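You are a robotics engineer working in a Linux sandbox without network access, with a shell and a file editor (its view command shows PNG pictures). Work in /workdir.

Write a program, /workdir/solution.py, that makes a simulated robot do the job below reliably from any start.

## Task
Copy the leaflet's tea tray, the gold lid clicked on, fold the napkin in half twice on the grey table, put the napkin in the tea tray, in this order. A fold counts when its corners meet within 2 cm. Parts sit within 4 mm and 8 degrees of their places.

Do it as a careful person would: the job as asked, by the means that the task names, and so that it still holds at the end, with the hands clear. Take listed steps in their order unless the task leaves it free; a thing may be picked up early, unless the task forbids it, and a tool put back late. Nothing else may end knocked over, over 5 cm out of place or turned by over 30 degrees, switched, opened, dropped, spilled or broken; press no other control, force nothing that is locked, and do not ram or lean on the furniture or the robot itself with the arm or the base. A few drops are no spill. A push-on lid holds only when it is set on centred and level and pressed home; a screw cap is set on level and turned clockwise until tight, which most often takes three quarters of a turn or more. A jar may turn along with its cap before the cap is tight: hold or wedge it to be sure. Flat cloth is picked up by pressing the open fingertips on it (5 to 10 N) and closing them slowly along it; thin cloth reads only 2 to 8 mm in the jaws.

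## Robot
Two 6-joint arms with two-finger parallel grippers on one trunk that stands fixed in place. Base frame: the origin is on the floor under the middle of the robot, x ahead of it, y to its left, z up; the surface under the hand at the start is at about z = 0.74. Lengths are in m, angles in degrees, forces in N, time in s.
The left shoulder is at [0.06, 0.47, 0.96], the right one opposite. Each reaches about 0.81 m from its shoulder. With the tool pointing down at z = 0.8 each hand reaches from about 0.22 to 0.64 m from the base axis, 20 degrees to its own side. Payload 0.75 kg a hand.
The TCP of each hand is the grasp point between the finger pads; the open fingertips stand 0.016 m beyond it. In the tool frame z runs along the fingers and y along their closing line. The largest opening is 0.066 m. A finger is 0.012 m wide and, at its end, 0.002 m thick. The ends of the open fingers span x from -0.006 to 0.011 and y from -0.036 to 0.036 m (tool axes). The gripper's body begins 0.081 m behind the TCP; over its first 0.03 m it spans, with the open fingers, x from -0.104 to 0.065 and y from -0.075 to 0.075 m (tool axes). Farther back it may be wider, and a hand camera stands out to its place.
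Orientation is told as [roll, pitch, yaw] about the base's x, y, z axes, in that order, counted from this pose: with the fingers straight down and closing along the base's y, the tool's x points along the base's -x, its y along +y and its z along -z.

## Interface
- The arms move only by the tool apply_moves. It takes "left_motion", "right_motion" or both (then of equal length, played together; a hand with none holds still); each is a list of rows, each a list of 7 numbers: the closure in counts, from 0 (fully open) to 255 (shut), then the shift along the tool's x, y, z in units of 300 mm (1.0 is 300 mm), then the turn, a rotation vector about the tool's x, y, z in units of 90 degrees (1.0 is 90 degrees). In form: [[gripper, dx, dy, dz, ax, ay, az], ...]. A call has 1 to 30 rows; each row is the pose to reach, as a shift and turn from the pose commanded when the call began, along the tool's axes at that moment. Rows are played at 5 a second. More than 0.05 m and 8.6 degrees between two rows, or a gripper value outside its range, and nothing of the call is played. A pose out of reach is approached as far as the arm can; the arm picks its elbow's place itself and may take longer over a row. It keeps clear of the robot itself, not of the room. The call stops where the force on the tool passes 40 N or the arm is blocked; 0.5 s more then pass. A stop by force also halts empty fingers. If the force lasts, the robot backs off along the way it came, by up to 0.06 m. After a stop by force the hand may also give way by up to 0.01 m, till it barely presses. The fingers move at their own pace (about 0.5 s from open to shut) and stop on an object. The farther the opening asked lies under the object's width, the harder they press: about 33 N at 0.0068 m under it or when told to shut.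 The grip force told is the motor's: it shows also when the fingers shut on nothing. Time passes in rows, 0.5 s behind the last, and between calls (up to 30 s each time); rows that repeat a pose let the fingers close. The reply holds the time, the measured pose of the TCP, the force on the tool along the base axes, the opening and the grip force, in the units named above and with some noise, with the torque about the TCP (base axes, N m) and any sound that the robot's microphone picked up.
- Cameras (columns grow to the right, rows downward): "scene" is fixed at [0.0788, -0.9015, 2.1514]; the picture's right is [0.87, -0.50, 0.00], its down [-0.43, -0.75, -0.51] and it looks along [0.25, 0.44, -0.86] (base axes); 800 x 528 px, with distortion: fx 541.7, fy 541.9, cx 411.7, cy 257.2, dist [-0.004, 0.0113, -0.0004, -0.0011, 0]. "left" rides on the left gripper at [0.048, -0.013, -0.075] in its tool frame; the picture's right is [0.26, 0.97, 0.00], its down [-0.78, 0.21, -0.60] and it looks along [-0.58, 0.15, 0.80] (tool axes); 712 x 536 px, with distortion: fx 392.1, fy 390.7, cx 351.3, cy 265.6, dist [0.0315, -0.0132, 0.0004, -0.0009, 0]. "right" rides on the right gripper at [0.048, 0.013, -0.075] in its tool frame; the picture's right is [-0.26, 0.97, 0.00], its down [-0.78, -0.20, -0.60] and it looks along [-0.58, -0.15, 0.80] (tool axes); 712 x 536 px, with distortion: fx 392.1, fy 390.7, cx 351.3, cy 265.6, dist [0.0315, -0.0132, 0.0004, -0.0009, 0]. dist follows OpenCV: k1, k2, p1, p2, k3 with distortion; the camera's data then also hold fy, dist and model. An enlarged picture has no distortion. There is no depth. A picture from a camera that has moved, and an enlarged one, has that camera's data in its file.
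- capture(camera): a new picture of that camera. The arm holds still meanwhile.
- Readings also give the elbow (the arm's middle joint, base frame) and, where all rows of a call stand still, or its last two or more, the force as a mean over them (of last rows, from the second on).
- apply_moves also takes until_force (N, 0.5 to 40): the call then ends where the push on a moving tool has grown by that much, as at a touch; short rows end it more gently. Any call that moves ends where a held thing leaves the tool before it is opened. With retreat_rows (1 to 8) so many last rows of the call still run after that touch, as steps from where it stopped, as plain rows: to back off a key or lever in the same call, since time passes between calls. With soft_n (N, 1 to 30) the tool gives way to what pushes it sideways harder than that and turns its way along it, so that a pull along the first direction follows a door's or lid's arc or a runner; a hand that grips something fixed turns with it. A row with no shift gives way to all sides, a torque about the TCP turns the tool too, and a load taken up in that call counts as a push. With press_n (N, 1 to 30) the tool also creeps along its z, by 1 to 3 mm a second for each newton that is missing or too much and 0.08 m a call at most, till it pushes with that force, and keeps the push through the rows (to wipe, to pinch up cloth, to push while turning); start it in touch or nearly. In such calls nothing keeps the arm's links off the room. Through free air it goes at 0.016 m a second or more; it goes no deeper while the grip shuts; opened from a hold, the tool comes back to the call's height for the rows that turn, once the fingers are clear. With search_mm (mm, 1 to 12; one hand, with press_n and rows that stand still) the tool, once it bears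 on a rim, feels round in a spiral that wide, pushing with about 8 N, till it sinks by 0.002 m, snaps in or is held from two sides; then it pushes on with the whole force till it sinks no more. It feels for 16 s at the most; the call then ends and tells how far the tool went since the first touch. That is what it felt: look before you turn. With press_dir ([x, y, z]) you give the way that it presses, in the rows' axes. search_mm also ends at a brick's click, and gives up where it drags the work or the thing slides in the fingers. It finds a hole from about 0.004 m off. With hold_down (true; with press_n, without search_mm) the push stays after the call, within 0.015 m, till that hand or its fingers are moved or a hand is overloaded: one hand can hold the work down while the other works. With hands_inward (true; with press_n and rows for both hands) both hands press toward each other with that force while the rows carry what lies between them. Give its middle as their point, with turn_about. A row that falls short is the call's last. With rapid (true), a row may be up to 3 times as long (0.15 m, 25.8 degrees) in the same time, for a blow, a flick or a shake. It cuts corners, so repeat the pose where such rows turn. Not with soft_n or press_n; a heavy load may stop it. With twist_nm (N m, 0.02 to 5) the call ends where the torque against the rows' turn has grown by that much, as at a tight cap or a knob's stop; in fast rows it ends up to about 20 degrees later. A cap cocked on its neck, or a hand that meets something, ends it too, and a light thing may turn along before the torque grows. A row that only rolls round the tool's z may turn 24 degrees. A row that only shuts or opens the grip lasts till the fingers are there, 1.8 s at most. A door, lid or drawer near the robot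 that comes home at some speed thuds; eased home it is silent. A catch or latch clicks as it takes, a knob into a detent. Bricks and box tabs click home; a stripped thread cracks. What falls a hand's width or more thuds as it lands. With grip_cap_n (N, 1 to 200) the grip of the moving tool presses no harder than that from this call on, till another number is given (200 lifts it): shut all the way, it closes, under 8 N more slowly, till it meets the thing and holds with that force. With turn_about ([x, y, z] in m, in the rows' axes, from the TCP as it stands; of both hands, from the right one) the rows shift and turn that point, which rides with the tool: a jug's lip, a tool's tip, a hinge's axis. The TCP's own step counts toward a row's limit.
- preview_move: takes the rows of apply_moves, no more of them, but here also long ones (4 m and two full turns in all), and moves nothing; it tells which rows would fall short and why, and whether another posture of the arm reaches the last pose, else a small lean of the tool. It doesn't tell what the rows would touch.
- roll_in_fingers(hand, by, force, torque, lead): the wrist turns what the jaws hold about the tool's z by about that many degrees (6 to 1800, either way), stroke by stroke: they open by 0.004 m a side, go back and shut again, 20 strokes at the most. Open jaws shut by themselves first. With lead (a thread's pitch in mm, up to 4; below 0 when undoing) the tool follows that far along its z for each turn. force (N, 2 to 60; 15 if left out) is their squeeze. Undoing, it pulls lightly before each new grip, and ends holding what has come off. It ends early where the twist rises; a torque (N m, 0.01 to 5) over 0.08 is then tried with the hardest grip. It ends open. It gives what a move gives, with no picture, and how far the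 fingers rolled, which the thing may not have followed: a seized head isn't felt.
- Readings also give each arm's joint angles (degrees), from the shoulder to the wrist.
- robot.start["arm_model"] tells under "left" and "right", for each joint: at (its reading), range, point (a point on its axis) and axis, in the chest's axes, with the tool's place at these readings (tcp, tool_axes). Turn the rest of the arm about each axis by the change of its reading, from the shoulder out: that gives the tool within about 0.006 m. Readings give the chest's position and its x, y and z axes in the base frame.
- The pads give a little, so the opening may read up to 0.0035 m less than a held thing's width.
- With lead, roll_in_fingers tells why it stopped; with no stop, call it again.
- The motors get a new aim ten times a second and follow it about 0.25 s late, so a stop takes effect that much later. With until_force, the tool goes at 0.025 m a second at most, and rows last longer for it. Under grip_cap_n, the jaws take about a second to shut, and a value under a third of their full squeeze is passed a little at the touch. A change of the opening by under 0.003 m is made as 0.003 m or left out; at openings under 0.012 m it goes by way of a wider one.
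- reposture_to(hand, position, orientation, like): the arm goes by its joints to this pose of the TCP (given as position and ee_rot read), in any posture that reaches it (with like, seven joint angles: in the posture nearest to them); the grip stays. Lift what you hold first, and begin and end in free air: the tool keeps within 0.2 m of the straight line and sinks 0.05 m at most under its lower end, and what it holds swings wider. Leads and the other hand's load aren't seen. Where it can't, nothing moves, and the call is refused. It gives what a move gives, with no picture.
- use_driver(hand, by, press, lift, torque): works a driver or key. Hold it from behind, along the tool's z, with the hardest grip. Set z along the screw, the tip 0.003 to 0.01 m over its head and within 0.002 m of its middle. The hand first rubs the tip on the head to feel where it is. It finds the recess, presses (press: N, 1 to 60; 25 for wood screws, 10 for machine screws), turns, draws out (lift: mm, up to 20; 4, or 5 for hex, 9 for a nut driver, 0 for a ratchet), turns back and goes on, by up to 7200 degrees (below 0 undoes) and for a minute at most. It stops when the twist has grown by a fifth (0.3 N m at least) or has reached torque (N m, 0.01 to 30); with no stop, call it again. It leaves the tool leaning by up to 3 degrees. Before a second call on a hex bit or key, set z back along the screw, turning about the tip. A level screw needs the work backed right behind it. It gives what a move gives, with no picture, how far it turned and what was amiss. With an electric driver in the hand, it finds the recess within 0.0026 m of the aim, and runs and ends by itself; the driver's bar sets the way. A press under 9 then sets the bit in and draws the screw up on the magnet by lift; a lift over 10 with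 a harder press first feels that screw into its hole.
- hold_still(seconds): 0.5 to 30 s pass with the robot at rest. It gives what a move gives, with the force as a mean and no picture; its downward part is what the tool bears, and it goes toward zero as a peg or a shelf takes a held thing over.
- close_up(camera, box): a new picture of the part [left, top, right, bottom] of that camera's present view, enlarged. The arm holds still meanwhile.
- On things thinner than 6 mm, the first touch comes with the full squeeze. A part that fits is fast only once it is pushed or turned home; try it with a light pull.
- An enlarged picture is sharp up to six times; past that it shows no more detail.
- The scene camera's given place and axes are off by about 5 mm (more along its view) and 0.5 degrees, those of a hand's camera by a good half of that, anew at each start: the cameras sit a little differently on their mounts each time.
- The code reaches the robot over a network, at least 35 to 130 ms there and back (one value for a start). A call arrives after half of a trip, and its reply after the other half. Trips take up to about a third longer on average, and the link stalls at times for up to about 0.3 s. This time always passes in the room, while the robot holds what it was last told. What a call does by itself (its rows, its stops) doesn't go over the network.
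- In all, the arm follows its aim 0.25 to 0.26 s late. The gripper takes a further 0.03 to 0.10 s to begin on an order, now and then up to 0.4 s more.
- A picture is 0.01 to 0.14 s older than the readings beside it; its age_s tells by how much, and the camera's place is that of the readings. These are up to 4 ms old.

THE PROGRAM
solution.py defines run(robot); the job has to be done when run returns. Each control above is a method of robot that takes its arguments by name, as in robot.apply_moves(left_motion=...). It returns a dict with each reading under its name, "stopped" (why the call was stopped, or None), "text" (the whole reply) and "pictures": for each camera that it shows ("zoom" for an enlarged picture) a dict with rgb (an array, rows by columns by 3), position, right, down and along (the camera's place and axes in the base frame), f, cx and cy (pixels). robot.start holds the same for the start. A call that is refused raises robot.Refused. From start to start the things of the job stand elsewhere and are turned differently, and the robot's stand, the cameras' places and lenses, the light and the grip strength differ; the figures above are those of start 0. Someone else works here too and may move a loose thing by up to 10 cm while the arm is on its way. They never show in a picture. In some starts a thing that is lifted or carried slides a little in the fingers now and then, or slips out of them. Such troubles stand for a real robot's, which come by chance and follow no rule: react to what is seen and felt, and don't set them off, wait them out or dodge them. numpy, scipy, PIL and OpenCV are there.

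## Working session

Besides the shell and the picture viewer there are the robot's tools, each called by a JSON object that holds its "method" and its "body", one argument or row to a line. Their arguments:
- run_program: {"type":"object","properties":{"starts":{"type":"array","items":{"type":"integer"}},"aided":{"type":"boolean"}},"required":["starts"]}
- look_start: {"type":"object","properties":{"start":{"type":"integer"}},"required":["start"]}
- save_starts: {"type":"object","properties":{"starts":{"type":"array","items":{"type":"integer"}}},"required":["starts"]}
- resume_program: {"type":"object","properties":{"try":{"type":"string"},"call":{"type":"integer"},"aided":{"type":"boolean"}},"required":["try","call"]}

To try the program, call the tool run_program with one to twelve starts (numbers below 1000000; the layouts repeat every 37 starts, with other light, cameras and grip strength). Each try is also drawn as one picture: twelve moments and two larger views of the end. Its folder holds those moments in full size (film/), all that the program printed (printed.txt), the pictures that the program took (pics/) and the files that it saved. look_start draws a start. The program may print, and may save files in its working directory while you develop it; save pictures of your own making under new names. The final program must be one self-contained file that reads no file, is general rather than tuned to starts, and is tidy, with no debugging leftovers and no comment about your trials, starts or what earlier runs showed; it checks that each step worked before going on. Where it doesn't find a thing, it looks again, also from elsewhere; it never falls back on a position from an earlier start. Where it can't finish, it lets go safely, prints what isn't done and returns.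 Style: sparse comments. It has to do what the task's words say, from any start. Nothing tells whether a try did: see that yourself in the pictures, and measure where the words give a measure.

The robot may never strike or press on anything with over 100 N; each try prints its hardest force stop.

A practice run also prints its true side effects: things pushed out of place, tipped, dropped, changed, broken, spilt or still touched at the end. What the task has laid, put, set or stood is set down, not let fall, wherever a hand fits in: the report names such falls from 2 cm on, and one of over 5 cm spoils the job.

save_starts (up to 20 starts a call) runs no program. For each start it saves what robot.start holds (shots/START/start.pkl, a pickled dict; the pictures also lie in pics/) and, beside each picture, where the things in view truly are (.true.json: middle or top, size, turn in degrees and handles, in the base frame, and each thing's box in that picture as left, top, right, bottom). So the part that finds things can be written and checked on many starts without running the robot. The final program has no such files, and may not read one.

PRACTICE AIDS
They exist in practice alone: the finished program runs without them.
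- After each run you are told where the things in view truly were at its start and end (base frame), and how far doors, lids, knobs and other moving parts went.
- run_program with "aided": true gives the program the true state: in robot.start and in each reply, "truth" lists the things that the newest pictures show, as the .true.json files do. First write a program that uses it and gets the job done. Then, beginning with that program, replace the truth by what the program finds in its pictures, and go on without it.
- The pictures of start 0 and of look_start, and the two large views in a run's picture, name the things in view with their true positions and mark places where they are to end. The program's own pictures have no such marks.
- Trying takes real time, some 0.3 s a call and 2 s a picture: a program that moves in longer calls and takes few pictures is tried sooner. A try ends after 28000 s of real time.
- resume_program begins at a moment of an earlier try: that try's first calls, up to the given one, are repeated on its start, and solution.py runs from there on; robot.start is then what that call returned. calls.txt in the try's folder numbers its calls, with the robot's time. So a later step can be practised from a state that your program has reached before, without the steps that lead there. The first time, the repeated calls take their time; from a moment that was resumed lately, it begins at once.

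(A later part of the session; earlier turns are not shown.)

```bash
cd /workdir && ls && wc -l src/* && cat dev/mk.sh && cat src/b_see.py
```

```text
dev
pics
runs
shots
solution.py
src
start0
  119 src/a_kin.py
  383 src/b_see.py
  249 src/c_arm.py
  536 src/d_job.py
  434 src/e_cloth.py
   29 src/f_run.py
 1750 total
#!/bin/bash
cd /workdir; (cat src/[a-e]_*.py; sed 's/^def run(robot)/def whole(robot)/' src/f_run.py; cat dev/rec.py dev/util2.py dev/$1.py) > solution.py; python -c "import ast;ast.parse(open('solution.py').read())"


class Kind:
    """A round part. In mm: its profile (radius, height), its rings (radius, height, dip toward the eye) and the height
    of the fingertips on it. Then the limits of its top's looks, as View.looks gives them, and how clearly its edges show."""

    def __init__(self, name, profile, rings, grasp, looks, clarity=1.0):
        self.name, self.looks, self.clarity = name, np.array(looks), clarity
        self.radii, self.heights = np.array(profile).T / 1000
        self.rings = np.array(rings) / 1000
        self.height, self.radius = self.heights[-1], self.radii.max()
        self.grasp = grasp / 1000
        self.width = 2 * self.radius_at(self.grasp + np.arange(0, 0.012, 0.001)).max()

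    def radius_at(self, heights):
        return np.interp(heights, self.heights, self.radii)

    def depth(self, place, axis, points):
        """How deep points lie in the part; below 0 outside it."""
        offsets = points - place
        z = offsets @ axis
        r = np.sqrt(np.maximum((offsets ** 2).sum(-1) - z ** 2, 0))
        return np.minimum(self.radius_at(z) - r, np.minimum(z, self.height - z))

    def hides(self, place, axis, points, eye, margin):
        rays = unit(eye - points)
        nearest = ((place + axis * self.height / 2 - points) * rays).sum(-1)
        steps = np.clip(nearest[:, None] + np.linspace(-0.045, 0.045, 46), 0.001, norm(eye - points)[:, None])
        return self.depth(place, axis, points[:, None] + steps[..., None] * rays[:, None]).max(1) > -margin

    def edges(self, place, axes, eye):
        axis = axes[:, 2]
        height = (eye - place) @ axis
        out = eye - place - height * axis
        u = unit(out)
        v = np.cross(axis, u)
        a = np.linspace(0, 2 * np.pi, 48, endpoint=False)[:, None]
        points = [r * (np.cos(a) * u + np.sin(a) * v) + (z - sag * np.cos(a)) * axis for r, z, sag in self.rings]
        tangents = [np.cos(a) * v - np.sin(a) * u] * len(points)
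        z = np.arange(0.003, self.height - 0.003, 0.0002)
        r, slope = self.radius_at(z), (self.radius_at(z + 0.002) - self.radius_at(z - 0.002)) / 0.004
        cosine = np.clip((r + slope * (height - z)) / (norm(out) + 1e-9), -1, 1)
        run = np.cumsum(np.hypot(r * np.gradient(np.arccos(cosine)), 0.0002 * norm(unit(eye - place) @ axes[:, :2]))) // 0.003
        keep = (np.diff(run, prepend=0) > 0) & (abs(cosine) < 1) & (abs(slope) < 0.42)
        z, r, slope, cosine = (x[keep, None] for x in (z, r, slope, cosine))
        for side in (1, -1):
            outward = cosine * u + side * np.sqrt(1 - cosine ** 2) * v
            points.append(r * outward + z * axis)
            tangents.append(axis + slope * outward)
        points, tangents = place + np.vstack(points), np.vstack(tangents)
        seen = ~self.hides(place, axis, points, eye, -0.0007)
        return points[seen], tangents[seen]


CUP = Kind("cup", [(20, 0), (21, 1), (21.5, 12), (23.3, 20), (26.6, 31), (27, 40), (26.9, 53), (26, 54)],
           [(27, 53.5, 0), (23.8, 53.6, 0.1), (21.1, 0.7, -0.4)],
           34, [(-0.35, 0), (-0.35, -0.06), (-1.3, 0.1), (-2.2, -0.5)])
POT = Kind("honey pot", [(20, 0), (20.9, 1), (21.2, 12), (22.7, 18), (25.8, 32), (25.1, 45), (19.5, 63), (20.7, 74), (20.3, 75)],
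           [(20.9, 74.3, 0.1), (17.8, 74.7, 0.6), (20.5, 0.7, -0.4)],
           31, [(0.01, 0.15), (-0.17, -0.01), (-1.2, 0.45), (-2.2, -0.5)], 0.78)
CADDY = Kind("caddy", [(25, 0), (25, 56), (23.3, 56.1), (23.3, 66), (22.5, 67)],
             [(23, 66, -0.6), (20.4, 67.2, 0.3), (24.9, 56, 0.3), (24.9, 0.4, -0.4)],
             38, [(0.15, 0.4), (-0.45, -0.18), (-1.7, -0.6), (-2.2, 0)])
GOLD_LID = Kind("gold lid", [(26, 0), (25.9, 15), (25, 16)],
                [(25, 15.8, 0), (25.8, 0.2, 0.2)],
                7.5, [(-0.05, 0.45), (-1.4, -0.2), (-1.1, 0.9), (-0.8, 0.2)])
POT_LID = Kind("pot lid", [(14, 0), (14, 6.9), (22.5, 7), (22.5, 9.5), (7.1, 12.5), (7.5, 19), (7.9, 26), (5, 29)],
               [(22.8, 8.4, 0.5)],
               16, [(-0.1, 0.18), (-0.12, 0.12), (0.14, 0.9), (-0.55, 0.15)])
STRAINER = Kind("strainer", [(16.5, 0), (22.5, 25.9), (28.5, 26), (28.5, 29)],
                [(28.4, 28.9, 0), (21.6, 29, 0), (16, 0.3, -0.3)],
                21, [(-0.04, 0.12), (-0.045, 0.09), (-0.85, 0.2), (-1.15, 0.05)])
PARTS = [CUP, CUP, STRAINER, POT, CADDY, POT_LID, GOLD_LID]

TABLE_Z, TRAY_HEIGHT, SOCKET_DEPTH = 0.74, 0.018, 0.012
TRAY_TINT = np.array([0.7, 0.6, -0.5])
TRAY_HALF = np.array([0.16, 0.15])
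BASIN = np.array([[-0.153, -0.143], [0.066, 0.143]])
SOCKETS = np.array([[0.113, 0.105, 0.0225], [0.113, 0.035, 0.0225], [0.113, -0.035, 0.0225], [0.113, -0.105, 0.026]])


def box_corners(low, high):
    return np.array([[low[0], low[1]], [high[0], low[1]], [high[0], high[1]], [low[0], high[1]]])


def tray_edges(place, axes, eye):
    """The tray's outline, basin and sockets, each running with the bright wood on its left."""
    eye = axes.T @ (eye - place)
    points, tangents = [], []
    for corners, outer in ((box_corners(-TRAY_HALF, TRAY_HALF), True), (box_corners(*BASIN)[::-1], False)):
        for a, b in zip(corners, np.roll(corners, -1, 0)):
            side_shows = outer and cross(b - a, eye[:2] - a) < 0
            line = a + np.linspace(0.02, 0.98, 56)[:, None] * (b - a)
            points.append(np.c_[line, np.full(56, 0 if side_shows else TRAY_HEIGHT)])
            tangents.append(np.tile(at(unit(b - a), 0), (56, 1)))
    a = np.linspace(0, 2 * np.pi, 40, endpoint=False)
    for x, y, r in SOCKETS:
        points.append(np.c_[x + r * np.cos(a), y + r * np.sin(a), 0 * a + TRAY_HEIGHT])
        tangents.append(np.c_[np.sin(a), -np.cos(a), 0 * a])
    return place + np.vstack(points) @ axes.T, np.vstack(tangents) @ axes.T


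def finger_edges(opening):
    """The fingers' outline in the tool frame, running with the finger on its right."""
    tip_back, tip_front = np.array([-1.23, -0.1, 15]), np.array([8.55, -0.1, 15])
    lines = [(tip_back, tip_front, 8, 0.15, 0.85), ([8.55, 2.27, 15], [15.73, 17.03, -20], 20, 0.04, 0.75),
             ([-17.39, 4.37, -30], tip_back, 24, 0, 0.96)]
    points, tangents = [], []
    for side in (1, -1):
        for a, b, count, begin, end in lines:
            a, b = ((np.array(p) / 1000 + [0, opening / 2, 0]) * [1, side, 1] for p in (a, b))
            points.append(a + np.linspace(begin, end, count)[:, None] * (b - a))
            tangents.append(np.tile(unit(b - a) * side, (count, 1)))
    return np.vstack(points), np.vstack(tangents)


class Fit:
    """Where a model's edges lie in a picture, and what share of them was found there."""

    def __init__(self, place, axes, kind=None):
        self.place, self.axes, self.axis, self.kind = place, axes, axes[:, 2], kind
        self.share = self.count = self.in_view = self.score = 0


class View:
    """A picture of a hand's camera, without its distortion, placed by the arm's calibration."""

    FINGER = np.array([[-1.2, -0.1, 15], [8.6, -0.1, 15], [8.6, 2.3, 15], [14.5, 14.5, -14], [21, 29, -40], [5, 45, -60],
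                       [-28.2, 7.4, -60]]) / 1000

    def __init__(self, picture, arm):
        self.arm, self.joints, self.opening = arm, arm.joints(), arm.read("opening")
        self.f, self.centre = picture["f"], np.array([picture["cx"], picture["cy"]])
        lens = np.array([[self.f, 0, picture["cx"]], [0, self.f, picture["cy"]], [0, 0, 1]])
        given = lens * [[1, 1, 1], [1, picture.get("fy", self.f) / self.f, 1], [1, 1, 1]]
        size = picture["rgb"].shape[1::-1]
        maps = cv2.initUndistortRectifyMap(given, np.array(picture.get("dist", [0] * 5), float), None, lens, size, cv2.CV_32FC1)
        rgb = cv2.remap(picture["rgb"], *maps, cv2.INTER_CUBIC, borderMode=cv2.BORDER_REPLICATE)
        self.rgb = cv2.GaussianBlur(rgb.astype(np.float32), (0, 0), 0.8)
        self.update()

    def update(self):
        self.tool = forward(self.arm.side, self.joints + self.arm.bias)
        self.eye, self.axes = compose(self.tool, self.arm.camera)
        hidden = np.zeros(self.rgb.shape[:2], np.uint8)
        for side in (1, -1):
            corners = (self.FINGER + [0, self.opening / 2, 0]) * [1, side, 1]
            cv2.fillPoly(hidden, [np.round(self.project(self.tool[0] + corners @ self.tool[1].T)).astype(np.int32)], 1)
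        self.clear = cv2.dilate(hidden, np.ones((9, 9), np.uint8)) == 0
        self.clear[:3] = self.clear[-3:] = self.clear[:, :3] = self.clear[:, -3:] = False

    def project(self, points):
        local = (points - self.eye) @ self.axes
        return np.clip(local[..., :2] / np.maximum(local[..., 2:], 0.003) * self.f + self.centre, -9000, 9000)

    def sample(self, pixels):
        flat = pixels.reshape(len(pixels), -1, 2).astype(np.float32)
        return cv2.remap(self.rgb, flat, None, cv2.INTER_LINEAR, borderMode=cv2.BORDER_REPLICATE).reshape(*pixels.shape[:-1], 3)

    def shows(self, pixels):
        spots = np.clip(np.round(pixels).astype(int), 0, np.array(self.clear.shape[::-1]) - 1)
        return self.clear[spots[..., 1], spots[..., 0]]

    def unhidden(self, points, things, margin=0.002):
        seen = self.shows(self.project(points))
        for thing in things:
            if seen.any():
                seen[seen] = ~thing.kind.hides(thing.place, thing.axis, points[seen], self.eye, margin)
        return seen

    def steps_across(self, pixels, normals, reach, tint):
        """Edge strength (0 to 1) at half-pixel steps along the normals, and each peak's exact offset."""
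        offsets = np.arange(-2 * reach - 3, 2 * reach + 4) / 2
        spots = pixels[:, None] + offsets[:, None] * normals[:, None]
        along = normals[:, None, ::-1] * [1, -1]
        before, after = self.sample(spots - 1.5 * along), self.sample(spots + 1.5 * along)
        colours = (before + after + self.sample(spots)) / 3
        change = colours[:, 4:] - colours[:, :-4]
        size = norm(change) if tint is None else np.maximum(change @ tint, 0)
        left, middle, right = size[:, :-2], size[:, 1:-1], size[:, 2:]
        peak = (middle >= left) & (middle > right) & self.shows(spots[:, 3:-3])
        contrast = np.maximum(middle - 0.8 * norm(after - before)[:, 3:-3], 0) / (colours[:, 3:-3].mean(2) + 60)
        exact = offsets[3:-3] + 0.25 * (left - right) / np.minimum(left - 2 * middle + right, -1e-6)
        return peak * contrast ** 2 / (contrast ** 2 + 0.045 ** 2), exact

    def fit(self, edges, place, axes, spread, things=(), tint=None, pivot=0.0):
        """Lays a model's edges on the picture's: a random search within the spread (3 shifts, 3 turns), then least squares."""
        spread, change = np.array(spread, float), np.zeros(6)
        middle = place + pivot * axes[:, 2]
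        draws = np.random.default_rng(0).normal(size=(2500, 6)) * spread
        draws[0] = 0
        for scale in (1, 0.5, 0.25, 0.1, 0, 0, 0, 0):
            rotation = turn(change[3:])
            fit = Fit(middle + change[:3] + rotation @ (place - middle), rotation @ axes)
            points, tangents = edges(fit.place, fit.axes, self.eye)
            seen = self.unhidden(points, things)
            if seen.sum() < 12:
                return fit
            points, tangents = points[seen], tangents[seen]
            pixels = self.project(points)
            normals = unit(self.project(points + 1e-4 * tangents) - pixels)[:, ::-1] * [1, -1]
            moves = [*np.eye(3), *(np.cross(e, points - middle - change[:3]) for e in np.eye(3))]
            slopes = np.array([((self.project(points + 1e-5 * m) - pixels) * normals).sum(1) for m in moves]).T / 1e-5
            if scale:
                shifts = (scale * draws @ slopes.T).astype(np.float32)
                reach = int(min(2.5 * shifts.std(0).max(), 90)) + 3
                strength = self.steps_across(pixels, normals, reach, tint)[0]
                slack = max(0.22 * shifts.std(), 0.7)
                soft = strength.copy()
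                for k in range(1, int(4 * slack) + 1):
                    near = strength * np.exp(-(k / 2 / slack) ** 2 / 2)
                    soft[:, k:] = np.maximum(soft[:, k:], near[:, :-k])
                    soft[:, :-k] = np.maximum(soft[:, :-k], near[:, k:])
                soft[:, [0, -1]] = 0
                scores = soft[np.arange(len(points)), np.clip(np.round(2 * (shifts + reach)).astype(int), 0, 4 * reach)].mean(1)
                change += scale * draws[np.argmax(scores - 0.006 * (((change + scale * draws) / (spread + 1e-9)) ** 2).sum(1))]
            else:
                strength, exact = self.steps_across(pixels, normals, 3, tint)
                best = np.arange(len(points)), np.argmax(strength * np.exp(-(np.arange(-6, 7) / 5) ** 2), 1)
                strength, misses = strength[best], np.clip(exact[best], -4, 4)
                weights = 0.5 * strength / (1 + (misses / 0.8) ** 2)
                prior = np.diag(1 / (spread + 1e-6) ** 2)
                change += np.linalg.solve(slopes.T * weights @ slopes + prior, slopes.T @ (weights * misses) - prior @ change)
        fit.share, fit.count, fit.in_view = np.mean(strength * np.exp(-(misses / 1.5) ** 2)), len(points), seen.mean()
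        return fit

    def fit_part(self, kind, place, axis, spread, things=()):
        fit = self.fit(kind.edges, place, axes_about(axis), spread, things, pivot=kind.rings[0][1])
        fit.kind, fit.share = kind, fit.share / kind.clarity
        return fit

    def fit_tray(self, place, axes, spread, things=()):
        return self.fit(tray_edges, place, axes, spread, things, TRAY_TINT)

    def fit_camera(self):
        """The camera's pose in the tool frame, from where the open fingers lie in the picture."""
        points, tangents = finger_edges(self.opening)
        self.clear[3:-3, 3:-3] = True
        fits = [self.fit(lambda place, axes, eye: (place + points @ axes.T, tangents @ axes.T), *self.tool,
                         [shift] * 3 + [0.004] * 3, tint=np.full(3, 0.6), pivot=-0.075) for shift in (0.003, 0.0045, 0.006, 0.008)]
        fit = next(fit for fit in fits if fit.share > max(other.share for other in fits) - 0.04)
        return relative((fit.place, fit.axes), (self.eye, self.axes)), fit.share

    def from_above(self, z, low, high, cell):
        """The picture laid on a level plane: the plane's points, their colours and which of them show."""
        x, y = np.meshgrid(np.arange(low[0], high[0], cell), np.arange(low[1], high[1], cell))
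        points = np.dstack([x, y, np.full_like(x, z)])
        pixels = self.project(points)
        return points, self.sample(pixels), self.shows(pixels)

    def likely_places(self, outlines, z, low, high, cell, blur, count):
        """Where on a level plane the picture's edges best follow one of the outlines (points and tangents about 0)."""
        border = max(abs(points).max() for points, _ in outlines) + cell
        points, colours, shown = self.from_above(z, np.subtract(low, border), np.add(high, border), cell)
        gy, gx = np.gradient(np.log(colours + 40), axis=(0, 1))
        energy = (gx ** 2 + gy ** 2).sum(2) + 0.025 ** 2
        fields = [cv2.GaussianBlur(f / energy * shown, (0, 0), blur / cell) for f in ((gy ** 2 - gx ** 2).sum(2), -2 * (gx * gy).sum(2))]
        half, scores = int(border / cell) + 1, []
        for outline, tangents in outlines:
            columns, rows = (np.round(outline[:, :2] / cell).astype(int) + half).T
            angles, score = 2 * np.arctan2(tangents[:, 1], tangents[:, 0]), 0
            for field, weights in zip(fields, (np.cos(angles), np.sin(angles))):
                kernel = np.zeros((2 * half + 1, 2 * half + 1), np.float32)
                np.add.at(kernel, (rows, columns), weights / len(outline))
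                score = score + cv2.filter2D(field.astype(np.float32), -1, kernel, borderType=cv2.BORDER_CONSTANT)
            scores.append(score * np.all((points[..., :2] >= low) & (points[..., :2] <= high), 2))
        best = np.max(scores, 0)
        peaks = np.argwhere((best > 0.08) & (best >= cv2.dilate(best, np.ones((13, 13), np.uint8))))
        peaks = sorted(map(tuple, peaks), key=lambda peak: -best[peak])[:count]
        return [(points[peak], np.argmax([score[peak] for score in scores])) for peak in peaks]

    def likely_parts(self, kind, low, high, z, count):
        a = np.linspace(0, 2 * np.pi, 120, endpoint=False)
        radius, height, _ = kind.rings[0]
        rings = [(np.c_[np.cos(a), np.sin(a)] * radius * scale, np.c_[-np.sin(a), np.cos(a)]) for scale in (0.88, 0.94, 1, 1.06)]
        return [p - height * UP for p, _ in self.likely_places(rings, z + height, low, high, 0.0015, 0.001, count)]

    def note_grey(self):
        """Keeps the table's colour, as this camera shows it."""
        _, colours, shown = self.from_above(TABLE_Z, (0.31, -0.42), (0.66, 0.52), 0.004)
        colours = colours[shown & (np.ptp(colours, axis=2) < 0.3 * colours.max(2)) & (colours.min(2) > 60)]
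        if len(colours) > 900:
            self.arm.greys.append(np.median(colours, 0))
            self.arm.grey = np.median(self.arm.greys, 0)

    def colours_on(self, fit, radii, height):
        a, r = (g.ravel()[:, None] for g in np.meshgrid(np.linspace(0, 6.1, 30), radii))
        pixels = self.project(fit.place + r * (np.cos(a) * fit.axes[:, 0] + np.sin(a) * fit.axes[:, 1]) + height * fit.axis)
        pixels = pixels[self.shows(pixels)]
        return self.sample(pixels) if len(pixels) else np.zeros((1, 3))

    def looks(self, kind, fit):
        """The top's log red/green, blue/green and brightness against the table, and its darkest tenth against its rim."""
        radius, height, _ = kind.rings[0]
        top, rim = self.colours_on(fit, radius * np.linspace(0.15, 0.7, 5), height), self.colours_on(fit, [radius - 0.0014], height)
        red, green, blue = np.log((np.median(top, 0) + 5) / (self.arm.grey + 5))
        return np.array([red - green, blue - green, green, np.log((np.percentile(top.mean(1), 10) + 5) / (np.median(rim.mean(1)) + 5))])

    def resembles(self, kind, fit):
        looks, slack = self.looks(kind, fit), 0.05 * (fit.share > 0.7)
        return bool(np.all((looks > kind.looks[:, 0] - slack) & (looks < kind.looks[:, 1] + slack)))

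    def find_parts(self, kinds, low, high, z, doubt, things=()):
        """The upright parts within an area, best first; doubt is how far the camera's tilt may be off."""
        found = []
        for kind in kinds:
            for place in self.likely_parts(kind, low, high, z, 3 + int(9 * norm(np.subtract(high, low)))):
                if self.resembles_roughly(kind, place):
                    depth = 0.003 + 0.7 * doubt * norm(place - self.eye) + 0.004 * (z > TABLE_Z)
                    fit = self.fit_part(kind, place, UP, [0.004, 0.004, depth, doubt, doubt, 0], things)
                    fit.score = fit.share + 0.0008 * fit.count - 0.02 * ((fit.place[2] - z) / depth) ** 2
                    if fit.share > 0.48 and fit.score > 0.55 and fit.in_view > 0.55 and self.resembles(kind, fit):
                        found.append(fit)
        kept = []
        for fit in sorted(found, key=lambda fit: -fit.score):
            top = fit.place + fit.kind.rings[0][1] * fit.axis
            if all(norm(np.cross(unit(top - self.eye), other.place + other.kind.rings[0][1] * other.axis - self.eye)) > 0.025 for other in kept):
                kept.append(fit)
        return kept

    def resembles_roughly(self, kind, place):
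        looks = self.looks(kind, Fit(place, np.eye(3)))[:2]
        return np.all((looks > kind.looks[:2, 0] - 0.1) & (looks < kind.looks[:2, 1] + 0.1))

    def find_tray(self, doubt):
        yaws = np.radians(np.arange(-24, 25, 6))
        outlines = [tray_edges(np.zeros(3), about_z(yaw), UP) for yaw in yaws]
        spread = [0.008, 0.008, 0.3 * doubt, doubt, doubt, 0.04]
        fits = [self.fit_tray(at(place, TABLE_Z), about_z(yaws[i]), spread)
                for place, i in self.likely_places(outlines, TABLE_Z + TRAY_HEIGHT, (0.3, -0.7), (0.7, 0), 0.003, 0.005, 5)]
        return max(fits, key=lambda fit: (fit.share - 0.4) * fit.count, default=None)


class Thing:
    """A part or the tray at one resting place, with every look that the hands have had at it there."""

    def __init__(self, kind, z=TABLE_Z):
        self.kind, self.z, self.looks = kind, z, []
        self.mark = np.array([0, 0, kind.rings[0][1] if kind else TRAY_HEIGHT])
        self.place, self.axes, self.axis = np.zeros(3), np.eye(3), UP

    def seen(self, view, fit):
        self.looks.append((view.arm, view.joints, relative(view.tool, (fit.place + fit.axes @ self.mark, fit.axes))))
        self.place, self.axes, self.axis = fit.place, fit.axes, fit.axis

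    def last_seen(self):
        """Its pose by the last look alone: right for that hand, near where it looked from."""
        arm, joints, local = self.looks[-1]
        place, axes = compose(forward(arm.side, joints + arm.bias), local)
        return place - (axes @ self.mark if self.kind is None else self.mark), axes


def calibrate(arms, things):
    """Finds the joints' offsets with which all looks at each thing agree and put it level at its known height."""
    things = [thing for thing in things if thing.looks]
    for sweep in range(4):
        size = 12 + 3 * len(things)
        normal, pull = np.diag([1 / BIAS_SPREAD ** 2] * 12 + [1e-3] * (size - 12)), np.zeros(size)
        pull[:12] = -np.concatenate([arm.bias for arm in arms]) / BIAS_SPREAD ** 2
        for k, thing in enumerate(things):
            yaw = np.arctan2(thing.axes[1, 0], thing.axes[0, 0])
            for arm, joints, local in thing.looks:
                tool = forward(arm.side, joints + arm.bias)
                (place, axes), (eye, _) = compose(tool, local), compose(tool, arm.camera)
                points, pivots = joint_axes(arm.side, joints + arm.bias)
                slopes, first = np.zeros((6, size)), 6 * arms.index(arm)
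                slopes[:, first:first + 6] = np.c_[np.cross(pivots, place - points), pivots].T
                slopes[[0, 1, 5], 12 + 3 * k + np.arange(3)] = -1
                miss = np.r_[place - at(thing.place, thing.z + thing.mark[2]), turn_vector(axes @ about_z(-yaw))]
                distance, ray = norm(place - eye), unit(place - eye)
                across = 0.001 + 0.005 * distance
                weights = np.zeros((6, 6))
                weights[:3, :3] = np.linalg.inv(across ** 2 * np.eye(3) + np.outer(ray, ray) * (0.05 * distance ** 2) ** 2 * bool(thing.kind))
                weights[3:, 3:] = np.eye(3) / 0.007 ** 2 * (thing.kind is None)
                weights /= 1 + (miss @ weights @ miss / 12 if sweep else 0)
                normal += slopes.T @ weights @ slopes
                pull -= slopes.T @ weights @ miss
        change = np.linalg.solve(normal, pull)
        for i, arm in enumerate(arms):
            arm.bias = arm.bias + change[6 * i:6 * i + 6]
        for thing, (x, y, yaw) in zip(things, change[12:].reshape(-1, 3)):
            thing.place, thing.axis = at(thing.place[:2] + [x, y], thing.z), UP
            thing.axes = about_z(np.arctan2(thing.axes[1, 0], thing.axes[0, 0]) + yaw)
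```

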